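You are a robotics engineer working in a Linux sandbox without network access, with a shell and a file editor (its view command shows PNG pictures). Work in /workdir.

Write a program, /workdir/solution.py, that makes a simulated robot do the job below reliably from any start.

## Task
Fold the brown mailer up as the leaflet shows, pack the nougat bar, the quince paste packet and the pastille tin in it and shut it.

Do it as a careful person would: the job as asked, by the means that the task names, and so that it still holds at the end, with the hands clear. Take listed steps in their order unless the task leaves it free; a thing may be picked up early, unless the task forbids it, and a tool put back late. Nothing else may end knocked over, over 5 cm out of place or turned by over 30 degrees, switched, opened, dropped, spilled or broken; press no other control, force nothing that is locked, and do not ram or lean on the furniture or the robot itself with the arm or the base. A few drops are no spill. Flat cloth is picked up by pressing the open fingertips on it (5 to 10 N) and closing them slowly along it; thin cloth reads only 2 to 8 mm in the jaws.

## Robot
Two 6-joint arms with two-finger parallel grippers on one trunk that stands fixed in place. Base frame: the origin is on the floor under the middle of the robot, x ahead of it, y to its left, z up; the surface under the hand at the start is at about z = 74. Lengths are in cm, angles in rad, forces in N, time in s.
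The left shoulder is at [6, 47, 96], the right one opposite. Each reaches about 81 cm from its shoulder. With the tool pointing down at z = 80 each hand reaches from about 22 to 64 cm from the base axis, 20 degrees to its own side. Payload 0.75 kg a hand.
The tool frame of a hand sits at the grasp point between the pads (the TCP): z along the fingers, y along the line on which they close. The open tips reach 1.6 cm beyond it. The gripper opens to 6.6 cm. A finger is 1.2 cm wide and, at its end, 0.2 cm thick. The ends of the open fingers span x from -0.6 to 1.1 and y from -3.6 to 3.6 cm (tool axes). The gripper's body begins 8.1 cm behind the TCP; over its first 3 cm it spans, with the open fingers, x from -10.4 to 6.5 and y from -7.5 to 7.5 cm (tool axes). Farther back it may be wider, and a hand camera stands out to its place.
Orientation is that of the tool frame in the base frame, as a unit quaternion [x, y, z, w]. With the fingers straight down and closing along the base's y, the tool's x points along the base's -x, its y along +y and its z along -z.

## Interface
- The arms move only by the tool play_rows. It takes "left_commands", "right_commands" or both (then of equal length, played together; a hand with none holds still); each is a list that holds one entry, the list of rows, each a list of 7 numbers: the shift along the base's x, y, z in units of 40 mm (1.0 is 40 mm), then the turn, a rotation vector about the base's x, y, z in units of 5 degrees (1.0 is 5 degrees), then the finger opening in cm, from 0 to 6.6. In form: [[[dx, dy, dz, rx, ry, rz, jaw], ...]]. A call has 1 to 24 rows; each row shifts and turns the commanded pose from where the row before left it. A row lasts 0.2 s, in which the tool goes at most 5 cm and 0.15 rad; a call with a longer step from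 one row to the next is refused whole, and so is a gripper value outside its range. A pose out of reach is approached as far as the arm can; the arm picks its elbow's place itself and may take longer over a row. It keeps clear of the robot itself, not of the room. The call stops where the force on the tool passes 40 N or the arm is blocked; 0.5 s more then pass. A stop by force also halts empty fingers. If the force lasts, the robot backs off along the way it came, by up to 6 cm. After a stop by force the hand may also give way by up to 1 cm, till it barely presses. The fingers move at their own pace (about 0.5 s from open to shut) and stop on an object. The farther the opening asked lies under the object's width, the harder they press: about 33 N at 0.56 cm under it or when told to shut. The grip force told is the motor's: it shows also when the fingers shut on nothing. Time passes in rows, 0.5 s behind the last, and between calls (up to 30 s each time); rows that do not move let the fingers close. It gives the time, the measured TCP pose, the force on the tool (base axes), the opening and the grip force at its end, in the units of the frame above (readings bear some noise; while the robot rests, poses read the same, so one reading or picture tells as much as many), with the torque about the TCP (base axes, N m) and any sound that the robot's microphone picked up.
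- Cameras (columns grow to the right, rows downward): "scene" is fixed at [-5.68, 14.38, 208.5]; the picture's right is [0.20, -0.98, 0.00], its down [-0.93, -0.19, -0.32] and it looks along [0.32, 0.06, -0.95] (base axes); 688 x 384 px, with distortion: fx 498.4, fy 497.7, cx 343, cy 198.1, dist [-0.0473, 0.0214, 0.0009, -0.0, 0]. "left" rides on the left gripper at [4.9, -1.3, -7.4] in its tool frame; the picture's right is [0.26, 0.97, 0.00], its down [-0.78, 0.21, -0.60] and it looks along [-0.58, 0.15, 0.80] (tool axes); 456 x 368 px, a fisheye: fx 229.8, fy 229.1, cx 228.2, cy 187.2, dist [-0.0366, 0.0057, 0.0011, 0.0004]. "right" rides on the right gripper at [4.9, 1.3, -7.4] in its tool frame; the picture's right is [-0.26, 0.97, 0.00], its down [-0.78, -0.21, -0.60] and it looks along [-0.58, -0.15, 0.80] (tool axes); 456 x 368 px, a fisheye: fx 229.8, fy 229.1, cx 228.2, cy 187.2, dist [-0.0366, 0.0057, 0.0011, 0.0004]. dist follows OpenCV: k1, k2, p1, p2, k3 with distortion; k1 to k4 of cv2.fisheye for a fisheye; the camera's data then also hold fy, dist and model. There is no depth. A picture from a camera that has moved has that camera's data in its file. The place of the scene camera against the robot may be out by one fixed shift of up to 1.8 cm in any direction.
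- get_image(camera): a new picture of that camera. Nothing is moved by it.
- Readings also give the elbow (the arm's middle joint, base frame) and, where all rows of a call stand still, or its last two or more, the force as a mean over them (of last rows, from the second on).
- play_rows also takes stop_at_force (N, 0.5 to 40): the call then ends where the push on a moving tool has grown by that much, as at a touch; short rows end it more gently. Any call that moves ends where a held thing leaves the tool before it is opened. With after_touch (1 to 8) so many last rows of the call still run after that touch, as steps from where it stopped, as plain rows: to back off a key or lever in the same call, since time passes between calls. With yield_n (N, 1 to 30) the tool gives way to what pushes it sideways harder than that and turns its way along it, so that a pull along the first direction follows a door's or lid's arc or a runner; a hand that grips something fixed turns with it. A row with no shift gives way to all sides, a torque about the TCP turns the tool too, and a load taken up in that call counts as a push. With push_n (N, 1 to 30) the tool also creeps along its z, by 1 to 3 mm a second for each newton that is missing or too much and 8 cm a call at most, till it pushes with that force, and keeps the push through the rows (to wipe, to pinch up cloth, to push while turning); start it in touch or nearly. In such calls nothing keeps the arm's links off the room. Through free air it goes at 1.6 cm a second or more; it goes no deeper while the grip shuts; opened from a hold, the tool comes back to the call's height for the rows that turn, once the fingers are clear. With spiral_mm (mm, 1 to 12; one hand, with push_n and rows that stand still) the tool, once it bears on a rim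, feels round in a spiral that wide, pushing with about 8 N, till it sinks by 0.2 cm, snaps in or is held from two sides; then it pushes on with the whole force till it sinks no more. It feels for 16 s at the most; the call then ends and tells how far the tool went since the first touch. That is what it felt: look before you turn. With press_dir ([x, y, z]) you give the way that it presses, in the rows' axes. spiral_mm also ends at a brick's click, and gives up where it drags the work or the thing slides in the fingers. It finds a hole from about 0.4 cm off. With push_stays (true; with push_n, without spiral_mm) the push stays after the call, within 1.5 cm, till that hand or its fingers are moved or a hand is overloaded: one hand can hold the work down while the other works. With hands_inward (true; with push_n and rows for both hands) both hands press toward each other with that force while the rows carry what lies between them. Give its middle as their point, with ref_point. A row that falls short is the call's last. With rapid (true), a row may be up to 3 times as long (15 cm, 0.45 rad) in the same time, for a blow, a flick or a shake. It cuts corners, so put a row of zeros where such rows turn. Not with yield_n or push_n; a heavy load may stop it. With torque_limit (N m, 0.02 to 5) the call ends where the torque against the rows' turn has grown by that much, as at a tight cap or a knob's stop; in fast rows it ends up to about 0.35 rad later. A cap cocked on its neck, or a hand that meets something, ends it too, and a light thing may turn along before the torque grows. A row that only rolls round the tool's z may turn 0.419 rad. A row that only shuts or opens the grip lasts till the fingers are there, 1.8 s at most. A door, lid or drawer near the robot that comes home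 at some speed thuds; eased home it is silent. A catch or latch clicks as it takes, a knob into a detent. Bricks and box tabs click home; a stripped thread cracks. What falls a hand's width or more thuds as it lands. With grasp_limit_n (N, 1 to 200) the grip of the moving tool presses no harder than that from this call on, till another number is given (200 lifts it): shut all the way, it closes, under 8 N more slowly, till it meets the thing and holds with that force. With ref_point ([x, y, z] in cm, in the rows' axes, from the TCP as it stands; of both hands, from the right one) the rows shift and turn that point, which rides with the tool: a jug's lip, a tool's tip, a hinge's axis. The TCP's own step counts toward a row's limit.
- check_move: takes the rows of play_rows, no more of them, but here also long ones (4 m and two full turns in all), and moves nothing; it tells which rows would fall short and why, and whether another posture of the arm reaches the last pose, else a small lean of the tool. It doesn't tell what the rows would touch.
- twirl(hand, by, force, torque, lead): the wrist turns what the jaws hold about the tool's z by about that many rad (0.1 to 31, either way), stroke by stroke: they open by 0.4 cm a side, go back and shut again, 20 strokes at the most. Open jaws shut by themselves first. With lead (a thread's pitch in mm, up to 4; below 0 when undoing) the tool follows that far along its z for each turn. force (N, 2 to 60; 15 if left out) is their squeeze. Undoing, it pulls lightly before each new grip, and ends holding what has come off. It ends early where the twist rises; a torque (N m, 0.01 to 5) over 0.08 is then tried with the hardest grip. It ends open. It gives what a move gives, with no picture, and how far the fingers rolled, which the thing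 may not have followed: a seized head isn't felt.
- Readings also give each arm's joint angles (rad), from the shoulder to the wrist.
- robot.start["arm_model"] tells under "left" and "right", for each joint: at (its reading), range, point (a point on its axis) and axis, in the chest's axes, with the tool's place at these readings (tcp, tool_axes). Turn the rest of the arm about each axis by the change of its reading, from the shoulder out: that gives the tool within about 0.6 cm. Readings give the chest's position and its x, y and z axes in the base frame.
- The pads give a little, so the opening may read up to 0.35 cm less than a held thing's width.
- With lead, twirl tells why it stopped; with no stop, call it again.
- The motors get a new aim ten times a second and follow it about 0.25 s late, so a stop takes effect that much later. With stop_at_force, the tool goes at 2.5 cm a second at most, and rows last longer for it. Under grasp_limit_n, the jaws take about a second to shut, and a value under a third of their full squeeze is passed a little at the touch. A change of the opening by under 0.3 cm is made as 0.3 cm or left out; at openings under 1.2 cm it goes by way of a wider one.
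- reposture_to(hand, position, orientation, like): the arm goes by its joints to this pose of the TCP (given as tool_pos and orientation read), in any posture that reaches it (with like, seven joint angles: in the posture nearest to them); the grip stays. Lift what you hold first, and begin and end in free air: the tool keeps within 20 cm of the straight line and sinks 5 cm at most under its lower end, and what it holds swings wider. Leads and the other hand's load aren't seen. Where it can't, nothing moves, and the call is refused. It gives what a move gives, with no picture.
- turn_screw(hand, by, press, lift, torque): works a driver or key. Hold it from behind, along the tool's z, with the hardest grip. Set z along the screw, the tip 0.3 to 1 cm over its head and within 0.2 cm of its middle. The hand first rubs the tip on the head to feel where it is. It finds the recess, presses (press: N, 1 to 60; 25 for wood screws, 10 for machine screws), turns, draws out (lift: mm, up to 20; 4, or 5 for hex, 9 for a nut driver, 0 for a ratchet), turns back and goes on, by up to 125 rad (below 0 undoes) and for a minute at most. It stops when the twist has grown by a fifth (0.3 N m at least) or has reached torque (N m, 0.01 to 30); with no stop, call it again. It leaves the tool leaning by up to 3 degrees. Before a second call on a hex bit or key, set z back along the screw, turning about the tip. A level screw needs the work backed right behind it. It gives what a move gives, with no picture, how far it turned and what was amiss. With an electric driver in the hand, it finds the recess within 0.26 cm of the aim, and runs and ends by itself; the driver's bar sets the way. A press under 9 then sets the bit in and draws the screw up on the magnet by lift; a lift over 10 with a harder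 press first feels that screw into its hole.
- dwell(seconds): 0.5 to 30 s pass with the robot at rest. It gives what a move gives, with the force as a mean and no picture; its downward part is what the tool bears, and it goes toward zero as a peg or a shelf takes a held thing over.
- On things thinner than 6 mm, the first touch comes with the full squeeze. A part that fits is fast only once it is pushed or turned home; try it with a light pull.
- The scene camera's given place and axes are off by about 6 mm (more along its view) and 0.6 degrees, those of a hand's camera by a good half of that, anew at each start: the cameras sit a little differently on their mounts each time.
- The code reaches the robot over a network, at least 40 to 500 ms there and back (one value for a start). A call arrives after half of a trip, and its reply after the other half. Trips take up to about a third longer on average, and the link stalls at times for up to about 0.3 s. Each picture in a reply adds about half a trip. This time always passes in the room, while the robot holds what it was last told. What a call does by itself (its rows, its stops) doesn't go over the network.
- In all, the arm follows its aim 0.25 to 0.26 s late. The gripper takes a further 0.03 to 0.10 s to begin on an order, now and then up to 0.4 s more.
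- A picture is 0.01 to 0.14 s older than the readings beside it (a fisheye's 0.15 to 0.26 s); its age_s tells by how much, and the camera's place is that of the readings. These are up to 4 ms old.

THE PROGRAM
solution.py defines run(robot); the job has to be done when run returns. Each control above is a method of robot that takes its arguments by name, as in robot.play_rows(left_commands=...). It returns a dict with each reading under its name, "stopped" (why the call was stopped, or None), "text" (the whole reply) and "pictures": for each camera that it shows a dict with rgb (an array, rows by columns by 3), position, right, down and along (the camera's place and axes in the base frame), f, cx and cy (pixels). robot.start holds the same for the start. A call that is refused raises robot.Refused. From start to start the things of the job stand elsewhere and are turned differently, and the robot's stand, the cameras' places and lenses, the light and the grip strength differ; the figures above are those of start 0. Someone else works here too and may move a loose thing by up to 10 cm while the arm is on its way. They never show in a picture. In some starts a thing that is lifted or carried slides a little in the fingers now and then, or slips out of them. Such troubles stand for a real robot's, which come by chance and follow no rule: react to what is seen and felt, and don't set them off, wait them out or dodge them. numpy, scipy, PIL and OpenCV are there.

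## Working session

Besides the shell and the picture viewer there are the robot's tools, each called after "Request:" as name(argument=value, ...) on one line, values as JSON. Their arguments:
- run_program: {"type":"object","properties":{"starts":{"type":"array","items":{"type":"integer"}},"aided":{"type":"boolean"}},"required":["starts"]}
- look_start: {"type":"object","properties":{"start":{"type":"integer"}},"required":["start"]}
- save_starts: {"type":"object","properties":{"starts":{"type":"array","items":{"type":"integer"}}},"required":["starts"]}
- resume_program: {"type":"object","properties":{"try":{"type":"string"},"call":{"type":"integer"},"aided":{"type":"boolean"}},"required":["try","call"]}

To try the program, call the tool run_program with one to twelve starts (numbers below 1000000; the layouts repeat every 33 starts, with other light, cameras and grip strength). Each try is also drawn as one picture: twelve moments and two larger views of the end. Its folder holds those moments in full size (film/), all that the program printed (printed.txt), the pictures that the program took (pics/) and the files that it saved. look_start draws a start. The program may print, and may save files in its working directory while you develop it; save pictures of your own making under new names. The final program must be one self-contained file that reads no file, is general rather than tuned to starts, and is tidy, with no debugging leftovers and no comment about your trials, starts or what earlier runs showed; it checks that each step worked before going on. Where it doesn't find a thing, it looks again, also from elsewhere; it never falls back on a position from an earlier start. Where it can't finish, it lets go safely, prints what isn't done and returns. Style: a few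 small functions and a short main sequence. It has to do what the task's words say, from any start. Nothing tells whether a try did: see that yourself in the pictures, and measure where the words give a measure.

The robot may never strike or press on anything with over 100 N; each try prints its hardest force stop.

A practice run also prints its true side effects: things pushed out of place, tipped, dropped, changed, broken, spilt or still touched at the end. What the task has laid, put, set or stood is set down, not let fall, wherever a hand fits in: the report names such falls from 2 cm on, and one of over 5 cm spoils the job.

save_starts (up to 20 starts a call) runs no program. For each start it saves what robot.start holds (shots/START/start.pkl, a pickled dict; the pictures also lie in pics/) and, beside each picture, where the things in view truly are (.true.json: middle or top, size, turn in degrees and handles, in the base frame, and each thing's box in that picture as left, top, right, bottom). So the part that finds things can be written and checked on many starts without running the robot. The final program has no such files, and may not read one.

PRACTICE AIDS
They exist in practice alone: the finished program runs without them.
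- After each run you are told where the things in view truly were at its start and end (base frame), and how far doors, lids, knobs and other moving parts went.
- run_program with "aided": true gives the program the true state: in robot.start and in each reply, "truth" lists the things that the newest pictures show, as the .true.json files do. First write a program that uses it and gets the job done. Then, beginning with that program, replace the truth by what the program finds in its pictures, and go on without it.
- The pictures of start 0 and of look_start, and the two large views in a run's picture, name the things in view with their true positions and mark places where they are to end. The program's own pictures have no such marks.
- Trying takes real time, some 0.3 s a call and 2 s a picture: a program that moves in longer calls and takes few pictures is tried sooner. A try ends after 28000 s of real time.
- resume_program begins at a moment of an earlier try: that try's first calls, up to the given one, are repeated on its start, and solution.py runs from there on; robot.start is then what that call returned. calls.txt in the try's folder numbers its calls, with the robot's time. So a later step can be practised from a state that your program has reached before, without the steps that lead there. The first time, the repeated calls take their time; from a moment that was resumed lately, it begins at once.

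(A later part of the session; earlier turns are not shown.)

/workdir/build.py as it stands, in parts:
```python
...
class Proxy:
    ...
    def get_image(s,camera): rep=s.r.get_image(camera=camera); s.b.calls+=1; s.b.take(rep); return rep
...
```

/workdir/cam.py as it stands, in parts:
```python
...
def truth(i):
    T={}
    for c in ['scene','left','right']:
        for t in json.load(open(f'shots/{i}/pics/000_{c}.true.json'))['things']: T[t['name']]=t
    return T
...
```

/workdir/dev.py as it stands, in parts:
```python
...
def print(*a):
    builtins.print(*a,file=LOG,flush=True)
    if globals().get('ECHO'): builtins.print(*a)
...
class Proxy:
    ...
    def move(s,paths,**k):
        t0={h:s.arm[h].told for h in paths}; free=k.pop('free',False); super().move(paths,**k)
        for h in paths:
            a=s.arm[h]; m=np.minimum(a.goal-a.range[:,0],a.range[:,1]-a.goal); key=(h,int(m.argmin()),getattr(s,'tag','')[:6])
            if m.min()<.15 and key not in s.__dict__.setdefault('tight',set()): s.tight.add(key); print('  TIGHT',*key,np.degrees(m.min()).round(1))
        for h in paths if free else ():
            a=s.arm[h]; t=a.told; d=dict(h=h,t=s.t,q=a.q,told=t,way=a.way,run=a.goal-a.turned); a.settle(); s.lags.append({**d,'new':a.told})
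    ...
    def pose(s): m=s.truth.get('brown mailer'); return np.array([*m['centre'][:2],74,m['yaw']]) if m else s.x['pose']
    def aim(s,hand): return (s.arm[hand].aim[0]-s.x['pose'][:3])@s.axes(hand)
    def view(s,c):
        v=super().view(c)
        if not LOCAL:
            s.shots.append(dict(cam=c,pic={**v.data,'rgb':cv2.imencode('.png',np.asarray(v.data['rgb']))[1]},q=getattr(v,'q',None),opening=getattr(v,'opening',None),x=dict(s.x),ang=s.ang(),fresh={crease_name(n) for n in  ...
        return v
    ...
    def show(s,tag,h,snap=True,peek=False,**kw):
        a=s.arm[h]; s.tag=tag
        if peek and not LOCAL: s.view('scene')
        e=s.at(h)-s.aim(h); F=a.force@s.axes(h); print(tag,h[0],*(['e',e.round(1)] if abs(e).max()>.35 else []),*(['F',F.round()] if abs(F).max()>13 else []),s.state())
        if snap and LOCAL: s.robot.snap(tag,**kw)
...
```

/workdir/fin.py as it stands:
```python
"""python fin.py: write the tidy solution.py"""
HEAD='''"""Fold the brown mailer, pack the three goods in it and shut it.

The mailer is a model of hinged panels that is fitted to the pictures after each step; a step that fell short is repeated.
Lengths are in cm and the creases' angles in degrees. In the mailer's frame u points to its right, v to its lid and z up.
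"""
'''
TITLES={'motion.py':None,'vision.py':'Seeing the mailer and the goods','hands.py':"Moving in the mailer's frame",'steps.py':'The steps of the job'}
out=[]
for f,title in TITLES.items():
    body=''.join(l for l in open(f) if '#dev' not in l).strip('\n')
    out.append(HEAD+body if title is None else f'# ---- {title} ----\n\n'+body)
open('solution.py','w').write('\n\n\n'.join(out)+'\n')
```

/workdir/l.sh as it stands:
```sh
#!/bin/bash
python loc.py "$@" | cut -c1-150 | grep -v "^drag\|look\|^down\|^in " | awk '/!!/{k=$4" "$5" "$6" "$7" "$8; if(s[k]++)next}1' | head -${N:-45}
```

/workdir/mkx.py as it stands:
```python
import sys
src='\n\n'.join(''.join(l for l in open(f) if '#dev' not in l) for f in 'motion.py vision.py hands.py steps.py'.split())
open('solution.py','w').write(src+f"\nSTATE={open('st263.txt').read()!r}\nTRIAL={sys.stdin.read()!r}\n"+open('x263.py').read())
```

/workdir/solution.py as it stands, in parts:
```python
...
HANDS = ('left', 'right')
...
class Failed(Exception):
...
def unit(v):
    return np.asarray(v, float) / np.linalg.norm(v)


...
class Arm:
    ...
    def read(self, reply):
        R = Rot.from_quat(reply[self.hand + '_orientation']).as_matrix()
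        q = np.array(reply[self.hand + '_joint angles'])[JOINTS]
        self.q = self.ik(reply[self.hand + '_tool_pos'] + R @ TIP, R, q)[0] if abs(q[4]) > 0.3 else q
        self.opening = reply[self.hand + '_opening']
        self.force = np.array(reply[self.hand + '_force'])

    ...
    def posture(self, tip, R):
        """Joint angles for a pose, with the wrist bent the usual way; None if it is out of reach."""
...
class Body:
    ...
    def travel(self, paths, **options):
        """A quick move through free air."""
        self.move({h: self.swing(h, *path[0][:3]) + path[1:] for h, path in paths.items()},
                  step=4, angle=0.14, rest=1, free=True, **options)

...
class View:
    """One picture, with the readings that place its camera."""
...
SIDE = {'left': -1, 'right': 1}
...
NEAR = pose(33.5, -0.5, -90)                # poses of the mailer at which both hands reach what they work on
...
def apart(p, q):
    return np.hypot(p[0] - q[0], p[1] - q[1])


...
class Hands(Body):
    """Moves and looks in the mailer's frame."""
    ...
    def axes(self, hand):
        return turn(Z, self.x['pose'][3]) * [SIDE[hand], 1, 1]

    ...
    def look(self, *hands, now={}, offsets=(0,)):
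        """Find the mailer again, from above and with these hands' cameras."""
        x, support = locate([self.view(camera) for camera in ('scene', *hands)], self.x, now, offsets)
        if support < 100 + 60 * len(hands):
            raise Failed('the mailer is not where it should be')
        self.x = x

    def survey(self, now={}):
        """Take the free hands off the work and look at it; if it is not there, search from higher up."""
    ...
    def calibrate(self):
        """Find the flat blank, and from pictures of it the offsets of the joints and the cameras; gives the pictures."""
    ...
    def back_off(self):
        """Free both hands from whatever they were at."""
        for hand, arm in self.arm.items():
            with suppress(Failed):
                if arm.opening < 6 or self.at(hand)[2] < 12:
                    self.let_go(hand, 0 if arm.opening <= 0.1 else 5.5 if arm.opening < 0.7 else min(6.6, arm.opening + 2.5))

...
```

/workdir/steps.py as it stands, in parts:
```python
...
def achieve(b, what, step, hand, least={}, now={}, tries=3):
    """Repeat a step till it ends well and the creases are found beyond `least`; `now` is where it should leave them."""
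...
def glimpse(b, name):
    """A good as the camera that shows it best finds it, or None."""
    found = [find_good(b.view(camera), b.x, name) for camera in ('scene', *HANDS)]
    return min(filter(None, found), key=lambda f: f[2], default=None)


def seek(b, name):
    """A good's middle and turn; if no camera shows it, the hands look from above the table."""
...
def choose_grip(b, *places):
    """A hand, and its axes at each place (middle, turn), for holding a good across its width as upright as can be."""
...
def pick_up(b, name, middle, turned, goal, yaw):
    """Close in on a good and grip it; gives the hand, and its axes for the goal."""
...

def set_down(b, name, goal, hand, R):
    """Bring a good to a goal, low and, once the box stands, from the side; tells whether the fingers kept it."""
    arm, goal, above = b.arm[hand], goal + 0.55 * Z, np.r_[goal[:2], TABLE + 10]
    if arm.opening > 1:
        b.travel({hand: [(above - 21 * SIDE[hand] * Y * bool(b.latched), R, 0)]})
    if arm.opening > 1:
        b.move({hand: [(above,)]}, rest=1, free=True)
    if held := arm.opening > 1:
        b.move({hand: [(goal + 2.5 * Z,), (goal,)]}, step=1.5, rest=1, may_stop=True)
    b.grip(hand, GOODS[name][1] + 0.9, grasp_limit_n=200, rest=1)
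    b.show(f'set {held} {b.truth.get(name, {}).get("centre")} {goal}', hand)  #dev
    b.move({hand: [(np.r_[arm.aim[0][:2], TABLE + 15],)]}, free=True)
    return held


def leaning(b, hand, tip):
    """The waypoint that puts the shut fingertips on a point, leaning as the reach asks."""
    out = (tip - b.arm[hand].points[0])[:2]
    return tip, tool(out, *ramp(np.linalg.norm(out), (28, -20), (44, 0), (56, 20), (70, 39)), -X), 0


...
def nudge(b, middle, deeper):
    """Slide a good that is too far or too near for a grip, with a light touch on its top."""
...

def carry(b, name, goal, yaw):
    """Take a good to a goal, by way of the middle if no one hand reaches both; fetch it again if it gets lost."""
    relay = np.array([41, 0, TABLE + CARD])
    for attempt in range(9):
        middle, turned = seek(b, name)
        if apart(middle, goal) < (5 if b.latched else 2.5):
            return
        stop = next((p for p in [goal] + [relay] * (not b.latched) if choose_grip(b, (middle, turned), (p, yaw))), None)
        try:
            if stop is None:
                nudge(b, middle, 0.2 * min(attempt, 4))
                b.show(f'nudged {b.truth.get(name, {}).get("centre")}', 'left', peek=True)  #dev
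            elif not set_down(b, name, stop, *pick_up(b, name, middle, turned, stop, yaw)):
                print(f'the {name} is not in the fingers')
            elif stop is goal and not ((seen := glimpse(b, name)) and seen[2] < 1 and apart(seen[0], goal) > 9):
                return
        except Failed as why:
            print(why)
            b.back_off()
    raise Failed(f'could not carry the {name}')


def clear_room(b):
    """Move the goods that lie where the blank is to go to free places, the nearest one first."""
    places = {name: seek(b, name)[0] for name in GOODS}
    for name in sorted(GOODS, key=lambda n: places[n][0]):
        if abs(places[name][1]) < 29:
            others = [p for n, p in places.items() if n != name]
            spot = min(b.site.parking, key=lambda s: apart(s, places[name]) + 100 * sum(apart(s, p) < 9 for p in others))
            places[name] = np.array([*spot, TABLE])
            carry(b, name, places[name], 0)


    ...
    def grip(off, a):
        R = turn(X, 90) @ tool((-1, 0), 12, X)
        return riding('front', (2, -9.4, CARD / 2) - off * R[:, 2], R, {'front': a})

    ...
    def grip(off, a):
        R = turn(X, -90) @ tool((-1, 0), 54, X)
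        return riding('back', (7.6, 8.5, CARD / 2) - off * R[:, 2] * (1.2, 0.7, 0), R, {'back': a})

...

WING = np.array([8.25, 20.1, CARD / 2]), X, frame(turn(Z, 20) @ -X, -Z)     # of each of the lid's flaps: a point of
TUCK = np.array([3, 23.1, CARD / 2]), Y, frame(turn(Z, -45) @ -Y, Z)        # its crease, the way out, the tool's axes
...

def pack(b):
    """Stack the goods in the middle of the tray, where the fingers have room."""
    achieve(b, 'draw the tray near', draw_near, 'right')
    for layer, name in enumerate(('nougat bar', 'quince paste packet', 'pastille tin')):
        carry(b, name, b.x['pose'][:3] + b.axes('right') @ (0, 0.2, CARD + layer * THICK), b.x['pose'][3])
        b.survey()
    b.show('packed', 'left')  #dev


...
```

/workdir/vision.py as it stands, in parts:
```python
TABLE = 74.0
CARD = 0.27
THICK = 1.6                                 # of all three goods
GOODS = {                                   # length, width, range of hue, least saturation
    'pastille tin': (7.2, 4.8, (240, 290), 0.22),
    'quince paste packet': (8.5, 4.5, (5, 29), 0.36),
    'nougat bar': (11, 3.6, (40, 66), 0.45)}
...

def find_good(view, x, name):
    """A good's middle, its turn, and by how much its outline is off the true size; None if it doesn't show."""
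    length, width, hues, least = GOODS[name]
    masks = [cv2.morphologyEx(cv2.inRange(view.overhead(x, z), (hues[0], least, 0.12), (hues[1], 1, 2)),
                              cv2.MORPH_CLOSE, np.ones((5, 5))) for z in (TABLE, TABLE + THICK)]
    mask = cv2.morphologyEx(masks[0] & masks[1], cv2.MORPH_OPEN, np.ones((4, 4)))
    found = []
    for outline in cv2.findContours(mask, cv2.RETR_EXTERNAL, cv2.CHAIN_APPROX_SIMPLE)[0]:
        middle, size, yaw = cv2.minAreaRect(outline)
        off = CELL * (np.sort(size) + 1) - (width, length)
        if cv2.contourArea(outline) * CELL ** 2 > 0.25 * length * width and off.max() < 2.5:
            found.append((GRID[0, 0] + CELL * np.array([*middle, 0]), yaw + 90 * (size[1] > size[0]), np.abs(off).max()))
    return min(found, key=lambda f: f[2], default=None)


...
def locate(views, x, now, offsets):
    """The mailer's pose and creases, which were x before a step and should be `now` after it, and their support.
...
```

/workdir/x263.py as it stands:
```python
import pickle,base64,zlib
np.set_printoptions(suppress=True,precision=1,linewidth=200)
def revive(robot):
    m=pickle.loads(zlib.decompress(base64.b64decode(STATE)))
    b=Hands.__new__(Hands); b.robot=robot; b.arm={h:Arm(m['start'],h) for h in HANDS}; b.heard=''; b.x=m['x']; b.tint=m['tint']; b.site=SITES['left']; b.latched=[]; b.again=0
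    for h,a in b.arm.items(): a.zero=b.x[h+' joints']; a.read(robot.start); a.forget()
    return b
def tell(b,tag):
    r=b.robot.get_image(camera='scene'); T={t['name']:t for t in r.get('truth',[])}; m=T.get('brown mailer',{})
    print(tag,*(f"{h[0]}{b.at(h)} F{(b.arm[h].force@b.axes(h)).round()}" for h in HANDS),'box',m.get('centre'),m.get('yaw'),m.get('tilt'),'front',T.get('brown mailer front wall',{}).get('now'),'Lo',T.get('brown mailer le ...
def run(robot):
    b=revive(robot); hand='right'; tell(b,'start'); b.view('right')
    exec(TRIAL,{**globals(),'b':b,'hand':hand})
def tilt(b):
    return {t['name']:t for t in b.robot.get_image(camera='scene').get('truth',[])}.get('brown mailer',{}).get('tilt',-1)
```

```bash
cd /workdir; python - <<'E'
s=open('vision.py').read()
s=s.replace('def find_good(view, x, name):','def find_good(view, x, name, level=TABLE):').replace("for z in (TABLE, TABLE + THICK)]","for z in (level, level + THICK)]")
open('vision.py','w').write(s)
s=open('steps.py').read()
a=s.index('def set_down('); e=s.index('def leaning(')
s=s[:a]+'''def lay_down(b, name, hand, goal):
    """Lower a good to a goal, let go and rise; tells whether the fingers still had it."""
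    arm = b.arm[hand]
    if held := arm.opening > 1:
        b.move({hand: [(goal + 3.05 * Z,), (goal + 0.55 * Z,)]}, step=1.5, rest=1, may_stop=True)
    b.grip(hand, GOODS[name][1] + 0.9, grasp_limit_n=200, rest=1)
    b.show(f'set {held} {b.truth.get(name, {}).get("centre")} {goal}', hand)  #dev
    b.move({hand: [(np.r_[arm.aim[0][:2], TABLE + 15],)]}, free=True)
    return held


def check_load(b, name, hand):
    """Look at the tray and at the hold before crossing the wall; gives the way from the fingertips to the good's middle.

    If either is amiss the good is laid on the table, drawn along so that it comes to lie flat even if it hangs."""
    x, support = locate([b.view(camera) for camera in ('scene', *HANDS)], b.x, {}, (0,))
    tip, R = b.arm[hand].pose()
    seen, along = find_good(b.view(hand), b.x, name, tip[2] - 0.45), unit(R[:, 0] * (1, 1, 0))
    off, ground = (seen[0] - tip) @ along if seen else 0, np.r_[tip[:2], TABLE]
    print('  load', name, hand, support, x['pose'] - b.x['pose'], seen and (seen[0] - tip, seen[2]), R[2, 0].round(2))  #dev
    if not seen or seen[2] > 2 or abs(off) > 2.2:
        lay_down(b, name, hand, ground + (-4 if off > 0 else 4) * along)
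        raise Failed(f'the {name} has slid in the fingers')
    if support > 160 and apart(x['pose'], b.x['pose']) > 2.5:
        lay_down(b, name, hand, ground)
        raise Failed('the tray has been moved')
    return off * along


def set_down(b, name, goal, wary, hand, R):
    """Bring a good to a goal, low and, once the tray stands, from the side; tells whether the fingers kept it."""
    arm = b.arm[hand]
    if arm.opening > 1:
        b.travel({hand: [(np.r_[goal[:2], TABLE + 10] - 21 * SIDE[hand] * Y * bool(b.latched), R, 0)]})
    if arm.opening > 1 and wary:
        goal = goal - check_load(b, name, hand)
    if arm.opening > 1:
        b.move({hand: [(np.r_[goal[:2], TABLE + 10],)]}, rest=1, free=True)
    return lay_down(b, name, hand, goal)


'''+s[e:]
a=s.index('def carry('); e=s.index('def clear_room(')
s=s[:a]+'''def carry(b, name, goal, yaw, attempt):
    """One try at taking a good to a goal, by way of the middle if no one hand reaches both; tells whether it got there."""
    middle, turned = seek(b, name)
    if apart(middle, goal) < (5 if b.latched else 2.5):
        return True
    stops = [goal] + [np.array([41, 0, TABLE + CARD])] * (not b.latched)
    stop = next((p for p in stops if choose_grip(b, (middle, turned), (p, yaw))), None)
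    try:
        if stop is None:
            nudge(b, middle, 0.2 * min(attempt, 4))
            b.show(f'nudged {b.truth.get(name, {}).get("centre")}', 'left', peek=True)  #dev
        elif not set_down(b, name, stop, b.latched and attempt < 4, *pick_up(b, name, middle, turned, stop, yaw)):
            print(f'the {name} is not in the fingers')
        elif stop is goal:
            return not ((seen := glimpse(b, name)) and seen[2] < 1 and apart(seen[0], goal) > 9)
    except Failed as why:
        print(why)
        b.back_off()
    return False


'''+s[e:]
s=s.replace('''            carry(b, name, places[name], 0)
''','''            if not any(carry(b, name, places[name], 0, attempt) for attempt in range(9)):
                raise Failed(f'could not move the {name} aside')
''')
a=s.index('def pack('); e=s.index("    b.show('packed'")
s=s[:a]+'''def pack(b):
    achieve(b, 'draw the tray near', draw_near, 'right')
    for layer, name in enumerate(('nougat bar', 'quince paste packet', 'pastille tin')):
        stow(b, name, layer)
'''+s[e:]
a=s.index('WING = np.array([8.25')
s=s[:a]+'''def stow(b, name, layer):
    """Stack a good in the middle of the tray, where the fingers have room, and see that the tray has stayed there."""
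    for attempt in range(9):
        if apart(b.x['pose'], NEAR) > 4:
            achieve(b, 'draw the tray near', draw_near, 'right')
        goal = b.x['pose'][:3] + b.axes('right') @ (0, 0.2, CARD + layer * THICK)
        arrived = carry(b, name, goal, b.x['pose'][3], attempt)
        b.survey()
        if arrived and apart(goal, b.x['pose']) < 2.5:
            return
    raise Failed(f'could not pack the {name}')


'''+s[a:]
open('steps.py','w').write(s)
E
python fin.py; python -m pyflakes solution.py; awk 'length>132' solution.py; ls runs/053_start296/pics/*.png | sed 's#.*/##' | awk -F_ '$1<110' | tr '\n' ' '; ls shots | tr '\n' ' '; cat dev.py | head -40
```

```text
000_left.png 000_right.png 000_scene.png 003_left.png 004_right.png 007_left.png 008_right.png 011_left.png 012_right.png 013_scene.png 014_scene.png 015_left.png 016_right.png 017_scene.png 018_left.png 019_right.png 020_scene.png 021_left.png 022_right.png 023_scene.png 024_left.png 025_right.png 031_right.png 047_scene.png 048_left.png 049_right.png 053_scene.png 054_left.png 055_right.png 060_scene.png 061_left.png 062_right.png 064_left.png 065_right.png 068_left.png 069_right.png 073_left.png 074_right.png 075_scene.png 079_scene.png 080_left.png 081_right.png 086_scene.png 087_left.png 088_right.png 093_scene.png 094_left.png 106_scene.png 107_left.png 108_right.png 0 1 10 11 12 13 14 15 16 17 18 19 2 20 21 22 23 24 25 26 263 27 28 29 3 30 31 32 4 5 6 7 8 9 import builtins, pickle, copy, base64, zlib
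np.set_printoptions(suppress=True,precision=2,linewidth=200)
LOCAL='PAR' in globals()
LOG=open('log.txt','w')
def print(*a):
    builtins.print(*a,file=LOG,flush=True)
    if globals().get('ECHO'): builtins.print(*a)
SHORT={'front':'F','back':'B','lid':'lid','tuck':'tuck'}
for s_,S_ in (('left','L'),('right','R')):
    for a_,b_ in (('outer','o'),('top','t'),('inner','i'),('front ear','fe'),('back ear','be'),('wing','w')): SHORT[s_+' '+a_]=S_+b_
def crease_name(n): return n[13:].replace('wall top','top').replace(' wall','').replace(' flap','').replace('lid wing','wing')
class Proxy:
    def __init__(s,r,b): s.r,s.b=r,b
    def __getattr__(s,k): return getattr(s.r,k)
    def get_image(s,camera): rep=s.r.get_image(camera=camera); s.b.calls+=1; s.b.take(rep); return rep
def devify(Base):
  class Dev(Base):
    def __init__(s,robot):
        s.truth={}; s.fresh=set(); s.t=0; s.calls=0; s.shots=[]; s.looks=[]; s.lags=[]; s.marks={}; s.stops=0; s.take(robot.start); s.model={k:robot.start.get(k) for k in robot.start if k not in('pictures','truth')}; super().__init__(Proxy(robot,s))
    def take(s,rep):
        s.fresh=set()
        for t in rep.get('truth',[]) or []: s.truth[t['name']]=t; s.fresh.add(t['name'])
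    def note(s,rep):
        super().note(rep); s.last={k:np.array(v) for k,v in rep.items() if k.endswith('torque')}; s.take(rep); s.t=rep['time_s']; s.calls+=1
        x=[l for l in rep['text'].split('\n') if l and not l.startswith(('left_','right_','chest','time_s','left joints','right joints','stopped','stops so far','left hand out','right hand out','scene','picture'))]
        if x: print('TEXT',x)
        if 'out of reach' in rep['text']: print('TEXT',[l for l in rep['text'].split('\n') if 'out of reach' in l])
    def move(s,paths,**k):
        t0={h:s.arm[h].told for h in paths}; free=k.pop('free',False); super().move(paths,**k)
        for h in paths:
            a=s.arm[h]; m=np.minimum(a.goal-a.range[:,0],a.range[:,1]-a.goal); key=(h,int(m.argmin()),getattr(s,'tag','')[:6])
            if m.min()<.15 and key not in s.__dict__.setdefault('tight',set()): s.tight.add(key); print('  TIGHT',*key,np.degrees(m.min()).round(1))
        for h in paths if free else ():
            a=s.arm[h]; t=a.told; d=dict(h=h,t=s.t,q=a.q,told=t,way=a.way,run=a.goal-a.turned); a.settle(); s.lags.append({**d,'new':a.told})
    def ang(s): return {crease_name(n):t['now'] for n,t in s.truth.items() if 'now' in t}
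    def pose(s): m=s.truth.get('brown mailer'); return np.array([*m['centre'][:2],74,m['yaw']]) if m else s.x['pose']
    def aim(s,hand): return (s.arm[hand].aim[0]-s.x['pose'][:3])@s.axes(hand)
    def view(s,c):
        v=super().view(c)
        if not LOCAL:
python3.13: No module named pyflakes
```

Request:
save_starts(starts=[296])

```text
shots/296: start.pkl, pics/000_scene.true.json, pics/000_right.true.json, pics/000_left.true.json
```

```bash
cd /workdir; cat > re296.py <<'E'
import pickle,json,base64,zlib
exec(open('solution.py').read())
np.set_printoptions(suppress=True,precision=2,linewidth=200)
st=pickle.load(open('shots/296/start.pkl','rb'))
class R: start=st
b=Hands(R); D='runs/053_start296/pics/'
mount={}
for h in HANDS:
    v=View(h,st['pictures'][h],b.arm[h]); mount[h]=(v.at,v.axes)
def load(n):
    cam=n[4:]; p=json.load(open(D+n+'.json')); p['rgb']=cv2.imread(D+n+'.png')[...,::-1].copy(); p.setdefault('model','pinhole')
    a=b.arm.get(cam)
    if a:
        ax=np.array([p[k] for k in('right','down','along')]).T; S=Rot.from_matrix(ax@mount[cam][1].T).as_matrix(); tip=np.array(p['position'])-S@mount[cam][0]
        a.q=a.posture(tip,S); a.opening=6.6
    return View(cam,p,a,b.tint[cam])
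seq=iter('064_left 065_right 068_left 069_right 073_left 074_right 075_scene 382_scene 383_left 384_right'.split())
b.view=lambda c:load(next(seq)); b.travel=lambda *a,**k:None
b.calibrate(); print(b.x['pose'],[np.degrees(b.arm[h].zero) for h in HANDS])
b.x.update({'pose':NEAR.copy(),'front':89,'back':89,'lid':-44})
for h in HANDS: b.x.update({h+' front ear':87,h+' back ear':87,h+' outer':90,h+' top':93,h+' inner':86})
b.look(*HANDS); print(b.x['pose'],b.x['lid'])
st2={k:v for k,v in st.items() if k!='pictures'}
open('st263.txt','w').write(base64.b64encode(zlib.compress(pickle.dumps(dict(start=st2,x=b.x,tint=b.tint)))).decode())
D='runs/054_start296/pics/'
V=[load(n) for n in('418_scene','419_left','420_right')]
for d in ((0,0,0,0),(0,8,0,0),(0,-8,0,0),(6,0,0,0),(-6,0,0,0),(5,5,0,0)):
    x0={**b.x,'pose':b.x['pose']+d}; x,s=locate(V,x0,{},(0,)); print(d,x['pose'],s)
tip=b.arm['left'].pose()[0]; print(tip,find_good(V[1],b.x,'nougat bar',tip[2]-.45))
E
cp st263.txt old/c21/; time python re296.py
```

```text
[ 32.28   0.1   74.   -96.17] [array([ 0.17, -0.12,  0.09,  0.3 , -2.94, -0.76]), array([-0.19,  0.07,  0.18, -1.53, -1.59, -1.41])]
[ 33.45  -0.55  74.   -89.44] -41.7110408721666
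(0, 0, 0, 0) [ 33.33  -0.54  74.   -90.05] 1116
(0, 8, 0, 0) [ 33.33  -0.53  74.   -90.17] 1100
(0, -8, 0, 0) [ 33.33  -0.54  74.   -90.05] 1116
(6, 0, 0, 0) [ 33.33  -0.54  74.   -90.05] 1116
(-6, 0, 0, 0) [ 33.33  -0.53  74.   -90.17] 1100
(5, 5, 0, 0) [ 33.33  -0.53  74.   -90.17] 1100
[33.53 20.78 84.01] (array([33.6, 23.1,  0. ]), 90.0, np.float64(6.199999999999999))
real	0m5.137s
user	0m4.970s
sys	0m0.282s
```

```bash
cd /workdir; sed -i "s/if '#dev' not in l)/if '#dev' not in l or \"'  load'\" in l)/" mkx.py; python - <<'E'
s=open('x263.py').read()
s=s.replace("b=revive(robot); hand='right'; tell(b,'start'); b.view('right')","b=revive(robot); hand='left'")
open('x263.py','w').write(s)
E
python mkx.py <<'E'
b.latched=['right','left']
a=b.arm['left']; a.aim=(*a.aim[:2],0,a.aim[3])
def where(tag):
    T={t['name']:t for t in b.robot.get_image(camera='scene').get('truth',[])}
    print(tag,[(n[:6],T[n].get('centre'),T[n].get('tilt')) for n in ('brown mailer',*GOODS) if n in T])
try:
    check_load(b,'nougat bar','left')
except Failed as why:
    print(why); b.back_off()
b.survey(); where('laid')
for layer, name in enumerate(('nougat bar', 'quince paste packet', 'pastille tin')):
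    stow(b, name, layer); where(name)
E
```

```text
(no output)
```

Request:
resume_program(try="053_start296", call=365, aided=true)

```text
start 296: the program ran to its end; ended at 956 s after 103 calls; force stops 0; side effects: none; picture: runs/056_start296/film.png
truly, at the start (base frame, cm): brown mailer middle [30.3, 16.0, 74.1], turned -88.0 degrees; nougat bar middle [40.1, 52.9, 74.8], turned 121.0 degrees; brown mailer inside top [30.7, 16.0, 74.3], turned -88.0 degrees; quince paste packet middle [39.1, -16.5, 74.8], turned -90.0 degrees; pastille tin middle [45.9, 36.6, 74.8], turned 72.0 degrees; brown mailer right outer wall middle [30.7, 3.4, 74.1], turned to -0.0 degrees (shut 90.0, open 0.0); brown mailer right wall top middle [30.8, -0.2, 74.1], turned to 0.0 degrees (shut 90.0, open 0.0); brown mailer right front ear middle [21.9, 4.3, 74.1], turned to -0.0 degrees (shut 90.0, open 0.0); brown mailer right inner wall middle [30.9, -3.7, 74.1], turned to 0.0 degrees (shut 90.0, open 0.0); brown mailer right back ear middle [39.4, 4.8, 74.1], turned to 0.0 degrees (shut 90.0, open 0.0); brown mailer front wall middle [21.5, 15.8, 74.1], turned to 0.0 degrees (shut 90.0, open 0.0); brown mailer back wall middle [39.2, 16.3, 74.1], turned to -0.0 degrees (shut 90.0, open 0.0); brown mailer right lid wing middle [48.3, 6.0, 74.1], turned to 0.0 degrees (shut 90.0, open 0.0); brown mailer lid middle [48.0, 16.6, 74.1], turned to -0.0 degrees (shut 90.0, open 0.0); brown mailer left front ear middle [21.2, 27.3, 74.1], turned to -0.0 degrees (shut 90.0, open 0.0); brown mailer left outer wall middle [29.9, 28.6, 74.1], turned to -0.0 degrees (shut 90.0, open 0.0)
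truly, at the end (base frame, cm): brown mailer middle [32.6, -0.3, 74.1], turned -90.0 degrees; nougat bar middle [32.8, -0.2, 75.1], turned -89.0 degrees; brown mailer inside top [33.0, -0.3, 74.3], turned -90.0 degrees; quince paste packet middle [32.8, -0.8, 76.7], turned -89.0 degrees; pastille tin middle [32.8, -0.3, 78.3], turned 90.0 degrees; brown mailer right wall top middle [32.6, -9.3, 80.6], turned to 93.0 degrees (shut 90.0, open 0.0); brown mailer right lid wing middle [42.0, -10.9, 84.8], turned to 4.0 degrees (shut 90.0, open 0.0); brown mailer left wall top middle [32.5, 8.7, 80.6], turned to 93.0 degrees (shut 90.0, open 0.0); brown mailer left lid wing middle [42.0, 10.3, 84.7], turned to 0.7 degrees (shut 90.0, open 0.0); brown mailer right outer wall middle [32.6, -9.6, 77.4], turned to 89.6 degrees (shut 90.0, open 0.0); brown mailer right inner wall middle [32.6, -8.9, 77.4], turned to 86.3 degrees (shut 90.0, open 0.0); brown mailer right front ear middle [29.4, -9.3, 77.3], turned to 89.5 degrees (shut 90.0, open 0.0); brown mailer right back ear middle [35.8, -9.3, 77.3], turned to 89.5 degrees (shut 90.0, open 0.0); brown mailer left outer wall middle [32.5, 9.1, 77.4], turned to 89.6 degrees (shut 90.0, open 0.0); brown mailer left inner wall middle [32.5, 8.3, 77.4], turned to 86.4 degrees (shut 90.0, open 0.0); brown mailer left front ear middle [29.4, 8.7, 77.3], turned to 89.5 degrees (shut 90.0, open 0.0)
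truly, parts that move: brown mailer right outer wall turns from 90 (shut) to 0 (open) degrees: -0 at the start, -0 to 89.6 on the way, 89.6 at the end; brown mailer right wall top turns from 90 (shut) to 0 (open) degrees: 0 at the start, 0 to 93 on the way, 93 at the end; brown mailer right front ear turns from 90 (shut) to 0 (open) degrees: -0 at the start, -0 to 89.5 on the way, 89.5 at the end; brown mailer right inner wall turns from 90 (shut) to 0 (open) degrees: 0 at the start, 0 to 86.3 on the way, 86.3 at the end; brown mailer right back ear turns from 90 (shut) to 0 (open) degrees: 0 at the start, 0 to 89.5 on the way, 89.5 at the end; brown mailer front wall turns from 90 (shut) to 0 (open) degrees: 0 at the start, 0 to 89.3 on the way, 89.3 at the end; brown mailer back wall turns from 90 (shut) to 0 (open) degrees: -0 at the start, -0 to 89.2 on the way, 89.2 at the end; brown mailer right lid wing turns from 90 (shut) to 0 (open) degrees: 0 at the start, 0 to 4 on the way, 4 at the end
  load nougat bar left 1118 [-0.1  0.  -0.  -0.6] (array([ -0. ,   2.3, -84. ]), np.float64(6.199999999999999)) 0.03
the nougat bar has slid in the fingers
laid [('brown ', [32.6, -0.3, 74.1], 0), ('pastil', [45.9, 36.6, 74.8], 0), ('quince', [47.6, -22.6, 74.8], 0), ('nougat', [32.7, 21.8, 74.8], 0)]
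  load nougat bar left 980 [-0.1 -0.1 -0.  -0.7] (array([  0.1,  -0.3, -84.1]), np.float64(0.6244712829589858)) -0.0
nougat bar [('brown ', [32.6, -0.3, 74.1], 0), ('pastil', [45.9, 36.6, 74.8], 0), ('quince', [47.6, -22.6, 74.8], 0), ('nougat', [32.8, -0.2, 75.1], 0)]
  load quince paste packet right 797 [ 0.   0.2 -0.  -0.1] (array([  0.1,   0.4, -84.7]), np.float64(0.29999999999999893)) 0.01
quince paste packet [('brown ', [32.6, -0.3, 74.1], 0), ('pastil', [45.9, 36.6, 74.8], 0), ('quince', [32.8, -0.8, 76.7], 0), ('nougat', [32.8, -0.2, 75.1], 0)]
  load pastille tin left 1017 [-0.1 -0.1 -0.  -0.6] (array([  0.1,  -0.1, -84.1]), np.float64(0.20000000000000018)) 0.02
pastille tin [('brown ', [32.6, -0.3, 74.1], 0), ('pastil', [32.8, -0.3, 78.3], 0), ('quince', [32.8, -0.8, 76.7], 0), ('nougat', [32.8, -0.2, 75.1], 0)]
```

```bash
cd /workdir; python fin.py; python -c "import ast;ast.parse(open('solution.py').read())"; grep -c '#dev' solution.py; diff old/c20b/solution.py solution.py; mkdir -p old/c21b; cp motion.py vision.py hands.py steps.py solution.py old/c21b/; timeout 500 env N=14 ./l.sh 26 - ck=t to=place | tail -14; python fin.py; cmp solution.py old/c21b/solution.py && echo restored
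```

```text
0
411c411
< def find_good(view, x, name):
---
> def find_good(view, x, name, level=TABLE):
415c415
<                               cv2.MORPH_CLOSE, np.ones((5, 5))) for z in (TABLE, TABLE + THICK)]
---
>                               cv2.MORPH_CLOSE, np.ones((5, 5))) for z in (level, level + THICK)]
890,896c890,892
< def set_down(b, name, goal, hand, R):
<     """Bring a good to a goal, low and, once the box stands, from the side; tells whether the fingers kept it."""
<     arm, goal, above = b.arm[hand], goal + 0.55 * Z, np.r_[goal[:2], TABLE + 10]
<     if arm.opening > 1:
<         b.travel({hand: [(above - 21 * SIDE[hand] * Y * bool(b.latched), R, 0)]})
<     if arm.opening > 1:
<         b.move({hand: [(above,)]}, rest=1, free=True)
---
> def lay_down(b, name, hand, goal):
>     """Lower a good to a goal, let go and rise; tells whether the fingers still had it."""
>     arm = b.arm[hand]
898c894
<         b.move({hand: [(goal + 2.5 * Z,), (goal,)]}, step=1.5, rest=1, may_stop=True)
---
>         b.move({hand: [(goal + 3.05 * Z,), (goal + 0.55 * Z,)]}, step=1.5, rest=1, may_stop=True)
903a900,928
> def check_load(b, name, hand):
>     """Look at the tray and at the hold before crossing the wall; gives the way from the fingertips to the good's middle.
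> 
>     If either is amiss the good is laid on the table, drawn along so that it comes to lie flat even if it hangs."""
>     x, support = locate([b.view(camera) for camera in ('scene', *HANDS)], b.x, {}, (0,))
>     tip, R = b.arm[hand].pose()
>     seen, along = find_good(b.view(hand), b.x, name, tip[2] - 0.45), unit(R[:, 0] * (1, 1, 0))
>     off, ground = (seen[0] - tip) @ along if seen else 0, np.r_[tip[:2], TABLE]
>     if not seen or seen[2] > 2 or abs(off) > 2.2:
>         lay_down(b, name, hand, ground + (-4 if off > 0 else 4) * along)
>         raise Failed(f'the {name} has slid in the fingers')
>     if support > 160 and apart(x['pose'], b.x['pose']) > 2.5:
>         lay_down(b, name, hand, ground)
>         raise Failed('the tray has been moved')
>     return off * along
> 
> 
> def set_down(b, name, goal, wary, hand, R):
>     """Bring a good to a goal, low and, once the tray stands, from the side; tells whether the fingers kept it."""
>     arm = b.arm[hand]
>     if arm.opening > 1:
>         b.travel({hand: [(np.r_[goal[:2], TABLE + 10] - 21 * SIDE[hand] * Y * bool(b.latched), R, 0)]})
>     if arm.opening > 1 and wary:
>         goal = goal - check_load(b, name, hand)
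>     if arm.opening > 1:
>         b.move({hand: [(np.r_[goal[:2], TABLE + 10],)]}, rest=1, free=True)
>     return lay_down(b, name, hand, goal)
> 
> 
931,949c956,973
< def carry(b, name, goal, yaw):
<     """Take a good to a goal, by way of the middle if no one hand reaches both; fetch it again if it gets lost."""
<     relay = np.array([41, 0, TABLE + CARD])
<     for attempt in range(9):
<         middle, turned = seek(b, name)
<         if apart(middle, goal) < (5 if b.latched else 2.5):
<             return
<         stop = next((p for p in [goal] + [relay] * (not b.latched) if choose_grip(b, (middle, turned), (p, yaw))), None)
<         try:
<             if stop is None:
<                 nudge(b, middle, 0.2 * min(attempt, 4))
<             elif not set_down(b, name, stop, *pick_up(b, name, middle, turned, stop, yaw)):
<                 print(f'the {name} is not in the fingers')
<             elif stop is goal and not ((seen := glimpse(b, name)) and seen[2] < 1 and apart(seen[0], goal) > 9):
<                 return
<         except Failed as why:
<             print(why)
<             b.back_off()
<     raise Failed(f'could not carry the {name}')
---
> def carry(b, name, goal, yaw, attempt):
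>     """One try at taking a good to a goal, by way of the middle if no one hand reaches both; tells whether it got there."""
>     middle, turned = seek(b, name)
>     if apart(middle, goal) < (5 if b.latched else 2.5):
>         return True
>     stops = [goal] + [np.array([41, 0, TABLE + CARD])] * (not b.latched)
>     stop = next((p for p in stops if choose_grip(b, (middle, turned), (p, yaw))), None)
>     try:
>         if stop is None:
>             nudge(b, middle, 0.2 * min(attempt, 4))
>         elif not set_down(b, name, stop, b.latched and attempt < 4, *pick_up(b, name, middle, turned, stop, yaw)):
>             print(f'the {name} is not in the fingers')
>         elif stop is goal:
>             return not ((seen := glimpse(b, name)) and seen[2] < 1 and apart(seen[0], goal) > 9)
>     except Failed as why:
>         print(why)
>         b.back_off()
>     return False
960c984,985
<             carry(b, name, places[name], 0)
---
>             if not any(carry(b, name, places[name], 0, attempt) for attempt in range(9)):
>                 raise Failed(f'could not move the {name} aside')
1303a1329,1341
> def stow(b, name, layer):
>     """Stack a good in the middle of the tray, where the fingers have room, and see that the tray has stayed there."""
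>     for attempt in range(9):
>         if apart(b.x['pose'], NEAR) > 4:
>             achieve(b, 'draw the tray near', draw_near, 'right')
>         goal = b.x['pose'][:3] + b.axes('right') @ (0, 0.2, CARD + layer * THICK)
>         arrived = carry(b, name, goal, b.x['pose'][3], attempt)
>         b.survey()
>         if arrived and apart(goal, b.x['pose']) < 2.5:
>             return
>     raise Failed(f'could not pack the {name}')
> 
> 
1432d1469
<     """Stack the goods in the middle of the tray, where the fingers have room."""
1435,1436c1472
<         carry(b, name, b.x['pose'][:3] + b.axes('right') @ (0, 0.2, CARD + layer * THICK), b.x['pose'][3])
<         b.survey()
---
>         stow(b, name, layer)
== place 0 0
  calibrate 1176
calib [  35.58    8.77   74.   -106.09] [ 0.18 -0.03  0.   -0.09] [-0.82 -0.34  0.05  0.9   2.16 -0.39] [-0.15  0.11  0.23  0.52  0.17  0.55]
-- lay the blank out 0 15
  good quince paste packet right [ 24.5  -23.38] 165 (array([ 24.54, -23.24]), 166, 0.3) [24.2, -23.4, 74.8] -13.999963059681619
   !! call 26: near right eye / platform 2
gripped 4.5 r  
set True [48.7, -22.9, 74.8] [ 48.5 -23.   74. ] r  
  drag 1.08 [array([14.,  0.]), array([14.,  0.])] [  35.58    8.76   74.   -106.09]
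  calibrate 1109
calib [ 31.39  -0.67  74.   -97.68] [ 0.19  0.03  0.   -0.11] [-0.87 -0.21 -0.1   0.86  2.24 -0.32] [-0.16  0.26  0.06  0.47  0.2   0.63]
out r  
== sides 63 88
DONE {'F': 0.0003762345920925377, 'B': -4.771392842031153e-05, 'lid': -3.374947897900218e-05, 'tuck': 0.0076886868458722465, 'Ro': -5.626761054916467e
restored
```

Request:
run_program(starts=[329,300,302,303,305,306,310,312,316,320,324,326])

```text
start 329: the program ran to its end; ended at 969 s after 510 calls; force stops 0; side effects: none; picture: runs/057_start329/film.png
truly, at the start (base frame, cm): brown mailer middle [30.3, 16.0, 74.1], turned -88.0 degrees; nougat bar middle [40.1, 52.9, 74.8], turned 121.0 degrees; brown mailer inside top [30.7, 16.0, 74.3], turned -88.0 degrees; quince paste packet middle [39.1, -16.5, 74.8], turned -90.0 degrees; pastille tin middle [45.9, 36.6, 74.8], turned 72.0 degrees; brown mailer right outer wall middle [30.7, 3.4, 74.1], turned to -0.0 degrees (shut 90.0, open 0.0); brown mailer right wall top middle [30.8, -0.2, 74.1], turned to 0.0 degrees (shut 90.0, open 0.0); brown mailer right front ear middle [21.9, 4.3, 74.1], turned to -0.0 degrees (shut 90.0, open 0.0); brown mailer right inner wall middle [30.9, -3.7, 74.1], turned to 0.0 degrees (shut 90.0, open 0.0); brown mailer right back ear middle [39.4, 4.8, 74.1], turned to 0.0 degrees (shut 90.0, open 0.0); brown mailer front wall middle [21.5, 15.8, 74.1], turned to 0.0 degrees (shut 90.0, open 0.0); brown mailer back wall middle [39.2, 16.3, 74.1], turned to -0.0 degrees (shut 90.0, open 0.0); brown mailer left inner wall middle [29.7, 35.7, 74.1], turned to 0.0 degrees (shut 90.0, open 0.0); brown mailer right lid wing middle [48.3, 6.0, 74.1], turned to 0.0 degrees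 (shut 90.0, open 0.0); brown mailer left wall top middle [29.8, 32.2, 74.1], turned to 0.0 degrees (shut 90.0, open 0.0); brown mailer lid middle [48.0, 16.6, 74.1], turned to -0.0 degrees (shut 90.0, open 0.0)
truly, at the end (base frame, cm): brown mailer middle [32.8, -0.9, 74.1], turned -93.0 degrees; brown mailer right wall top middle [32.2, -10.0, 80.6], turned to 93.2 degrees (shut 90.0, open 0.0); brown mailer left wall top middle [33.3, 8.1, 80.6], turned to 93.3 degrees (shut 90.0, open 0.0); brown mailer right outer wall middle [32.2, -10.3, 77.4], turned to 89.6 degrees (shut 90.0, open 0.0); brown mailer left outer wall middle [33.3, 8.4, 77.4], turned to 89.6 degrees (shut 90.0, open 0.0); brown mailer right inner wall middle [32.3, -9.6, 77.4], turned to 86.2 degrees (shut 90.0, open 0.0); brown mailer right lid wing middle [32.4, -8.6, 78.1], turned to 103.2 degrees (shut 90.0, open 0.0); brown mailer left inner wall middle [33.3, 7.7, 77.4], turned to 86.1 degrees (shut 90.0, open 0.0); brown mailer left lid wing middle [33.3, 6.7, 78.1], turned to 103.1 degrees (shut 90.0, open 0.0); brown mailer lid middle [32.8, -1.0, 80.4], turned to 91.4 degrees (shut 90.0, open 0.0); brown mailer tuck flap middle [27.4, -0.6, 77.3], turned to 88.2 degrees (shut 90.0, open 0.0); brown mailer front wall middle [27.1, -0.6, 77.4], turned to 89.3 degrees (shut 90.0, open 0.0); brown mailer back wall middle [38.3, -1.3, 77.4], turned to 91.0 degrees (shut 90.0, open 0.0)
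truly, parts that move: brown mailer right outer wall turns from 90 (shut) to 0 (open) degrees: -0 at the start, -0 to 92.9 on the way, 89.6 at the end; brown mailer right wall top turns from 90 (shut) to 0 (open) degrees: 0 at the start, -0.2 to 98 on the way, 93.2 at the end; brown mailer right front ear turns from 90 (shut) to 0 (open) degrees: -0 at the start, -27.2 to 168.5 on the way, 89.5 at the end; brown mailer right inner wall turns from 90 (shut) to 0 (open) degrees: 0 at the start, 0 to 108.6 on the way, 86.2 at the end; brown mailer right back ear turns from 90 (shut) to 0 (open) degrees: 0 at the start, -3.4 to 170.6 on the way, 89.5 at the end; brown mailer front wall turns from 90 (shut) to 0 (open) degrees: 0 at the start, 0 to 146.3 on the way, 89.3 at the end; brown mailer back wall turns from 90 (shut) to 0 (open) degrees: -0 at the start, -0.4 to 136.3 on the way, 91 at the end; brown mailer left inner wall turns from 90 (shut) to 0 (open) degrees: 0 at the start, 0 to 100.4 on the way, 86.1 at the end
crease the front wall: not far enough
crease the front wall: not far enough
The mailer is folded, packed and shut.

start 300: the program ran to its end; ended at 845 s after 477 calls; force stops 1, the hardest at 40 N; side effects: none; picture: runs/057_start300/film.png
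truly, at the start (base frame, cm): brown mailer middle [27.5, 10.9, 74.1], turned -89.0 degrees; nougat bar middle [30.6, 43.1, 74.8], turned -17.0 degrees; brown mailer inside top [27.9, 10.9, 74.3], turned -89.0 degrees; quince paste packet middle [32.4, -21.1, 74.8], turned 86.0 degrees; pastille tin middle [31.7, 55.2, 74.8], turned 125.0 degrees; brown mailer right outer wall middle [27.7, -1.7, 74.1], turned to -0.0 degrees (shut 90.0, open 0.0); brown mailer right back ear middle [36.4, -0.5, 74.1], turned to 0.0 degrees (shut 90.0, open 0.0); brown mailer right wall top middle [27.7, -5.3, 74.1], turned to 0.0 degrees (shut 90.0, open 0.0); brown mailer back wall middle [36.4, 11.0, 74.1], turned to -0.0 degrees (shut 90.0, open 0.0); brown mailer right front ear middle [18.9, -0.7, 74.1], turned to -0.0 degrees (shut 90.0, open 0.0); brown mailer front wall middle [18.6, 10.7, 74.1], turned to 0.0 degrees (shut 90.0, open 0.0); brown mailer right inner wall middle [27.8, -8.8, 74.1], turned to 0.0 degrees (shut 90.0, open 0.0); brown mailer right lid wing middle [45.3, 0.5, 74.1], turned to 0.0 degrees (shut 90.0, open 0.0); brown mailer lid middle [45.1, 11.1, 74.1], turned to -0.0 degrees (shut 90.0, open 0.0); brown mailer left outer wall middle [27.3, 23.5, 74.1], turned to -0.0 degrees (shut 90.0, open 0.0); brown mailer left back ear middle [36.1, 22.5, 74.1], turned to 0.0 degrees (shut 90.0, open 0.0)
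truly, at the end (base frame, cm): brown mailer right wall top middle [33.6, -11.1, 80.6], turned to 93.2 degrees (shut 90.0, open 0.0); brown mailer left wall top middle [35.4, 6.9, 80.6], turned to 93.2 degrees (shut 90.0, open 0.0); brown mailer right outer wall middle [33.6, -11.4, 77.4], turned to 89.6 degrees (shut 90.0, open 0.0); brown mailer left outer wall middle [35.4, 7.2, 77.4], turned to 89.6 degrees (shut 90.0, open 0.0); brown mailer right inner wall middle [33.7, -10.7, 77.4], turned to 86.1 degrees (shut 90.0, open 0.0); brown mailer right lid wing middle [33.9, -9.7, 78.1], turned to 103.3 degrees (shut 90.0, open 0.0); brown mailer left inner wall middle [35.3, 6.5, 77.4], turned to 86.2 degrees (shut 90.0, open 0.0); brown mailer left lid wing middle [35.4, 5.5, 78.1], turned to 103.0 degrees (shut 90.0, open 0.0); brown mailer lid middle [34.5, -2.1, 80.4], turned to 91.2 degrees (shut 90.0, open 0.0); brown mailer front wall middle [28.8, -1.5, 77.4], turned to 89.2 degrees (shut 90.0, open 0.0); brown mailer tuck flap middle [29.1, -1.6, 77.3], turned to 88.4 degrees (shut 90.0, open 0.0); brown mailer back wall middle [40.1, -2.6, 77.4], turned to 91.2 degrees (shut 90.0, open 0.0); leaflet middle [64.8, 46.4, 87.3], turned -85.0 degrees
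truly, parts that move: brown mailer right outer wall turns from 90 (shut) to 0 (open) degrees: -0 at the start, -0 to 92.2 on the way, 89.6 at the end; brown mailer right back ear turns from 90 (shut) to 0 (open) degrees: 0 at the start, -6.5 to 166.9 on the way, 89.5 at the end; brown mailer right wall top turns from 90 (shut) to 0 (open) degrees: 0 at the start, 0 to 98.2 on the way, 93.2 at the end; brown mailer back wall turns from 90 (shut) to 0 (open) degrees: -0 at the start, -0 to 138.1 on the way, 91.2 at the end; brown mailer right front ear turns from 90 (shut) to 0 (open) degrees: -0 at the start, -33.3 to 170.3 on the way, 89.5 at the end; brown mailer front wall turns from 90 (shut) to 0 (open) degrees: 0 at the start, 0 to 148.3 on the way, 89.2 at the end; brown mailer right inner wall turns from 90 (shut) to 0 (open) degrees: 0 at the start, 0 to 109.8 on the way, 86.1 at the end; brown mailer right lid wing turns from 90 (shut) to 0 (open) degrees: 0 at the start, -2.8 to 172 on the way, 103.3 at the end
crease the front wall: not far enough
The mailer is folded, packed and shut.

start 302: the program ran to its end; ended at 1054 s after 587 calls; force stops 0; side effects: none; picture: runs/057_start302/film.png
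truly, at the start (base frame, cm): brown mailer middle [27.2, 13.0, 74.1], turned -120.0 degrees; nougat bar middle [39.8, 40.5, 74.8], turned -30.0 degrees; brown mailer inside top [27.6, 12.8, 74.3], turned -120.0 degrees; quince paste packet middle [31.6, -19.3, 74.8], turned -135.0 degrees; pastille tin middle [36.6, 57.2, 74.8], turned -84.0 degrees; brown mailer right back ear middle [29.0, -1.3, 74.1], turned to 0.0 degrees (shut 90.0, open 0.0); brown mailer right outer wall middle [20.9, 2.1, 74.1], turned to -0.0 degrees (shut 90.0, open 0.0); brown mailer back wall middle [34.9, 8.5, 74.1], turned to -0.0 degrees (shut 90.0, open 0.0); brown mailer right wall top middle [19.1, -1.0, 74.1], turned to 0.0 degrees (shut 90.0, open 0.0); brown mailer right lid wing middle [37.2, -5.0, 74.1], turned to 0.0 degrees (shut 90.0, open 0.0); brown mailer right inner wall middle [17.3, -4.0, 74.1], turned to 0.0 degrees (shut 90.0, open 0.0); brown mailer lid middle [42.5, 4.2, 74.1], turned to -0.0 degrees (shut 90.0, open 0.0); brown mailer right front ear middle [13.9, 7.4, 74.1], turned to -0.0 degrees (shut 90.0, open 0.0); brown mailer front wall middle [19.5, 17.5, 74.1], turned to 0.0 degrees (shut 90.0, open 0.0); brown mailer left back ear middle [40.6, 18.6, 74.1], turned to 0.0 degrees (shut 90.0, open 0.0); brown mailer tuck flap middle [49.7, 0.0, 74.1], turned to -0.0 degrees (shut 90.0, open 0.0)
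truly, at the end (base frame, cm): brown mailer middle [34.5, -1.3, 74.1], turned -93.0 degrees; brown mailer right wall top middle [34.0, -10.3, 80.6], turned to 93.2 degrees (shut 90.0, open 0.0); brown mailer left wall top middle [35.1, 7.7, 80.6], turned to 93.1 degrees (shut 90.0, open 0.0); brown mailer right outer wall middle [34.0, -10.6, 77.4], turned to 89.6 degrees (shut 90.0, open 0.0); brown mailer left outer wall middle [35.1, 8.0, 77.4], turned to 89.6 degrees (shut 90.0, open 0.0); brown mailer right inner wall middle [34.0, -9.9, 77.4], turned to 86.2 degrees (shut 90.0, open 0.0); brown mailer right front ear middle [30.8, -10.1, 77.3], turned to 89.5 degrees (shut 90.0, open 0.0); brown mailer right lid wing middle [34.2, -8.9, 78.1], turned to 103.3 degrees (shut 90.0, open 0.0); brown mailer left inner wall middle [35.0, 7.3, 77.4], turned to 86.2 degrees (shut 90.0, open 0.0); brown mailer left lid wing middle [35.1, 6.3, 78.1], turned to 103.1 degrees (shut 90.0, open 0.0); brown mailer lid middle [34.5, -1.3, 80.4], turned to 91.2 degrees (shut 90.0, open 0.0); brown mailer tuck flap middle [29.1, -1.0, 77.3], turned to 88.4 degrees (shut 90.0, open 0.0); brown mailer front wall middle [28.8, -1.0, 77.4], turned to 89.2 degrees (shut 90.0, open 0.0); brown mailer back wall middle [40.1, -1.6, 77.4], turned to 91.2 degrees (shut 90.0, open 0.0); leaflet middle [67.4, 47.0, 87.3], turned -90.0 degrees
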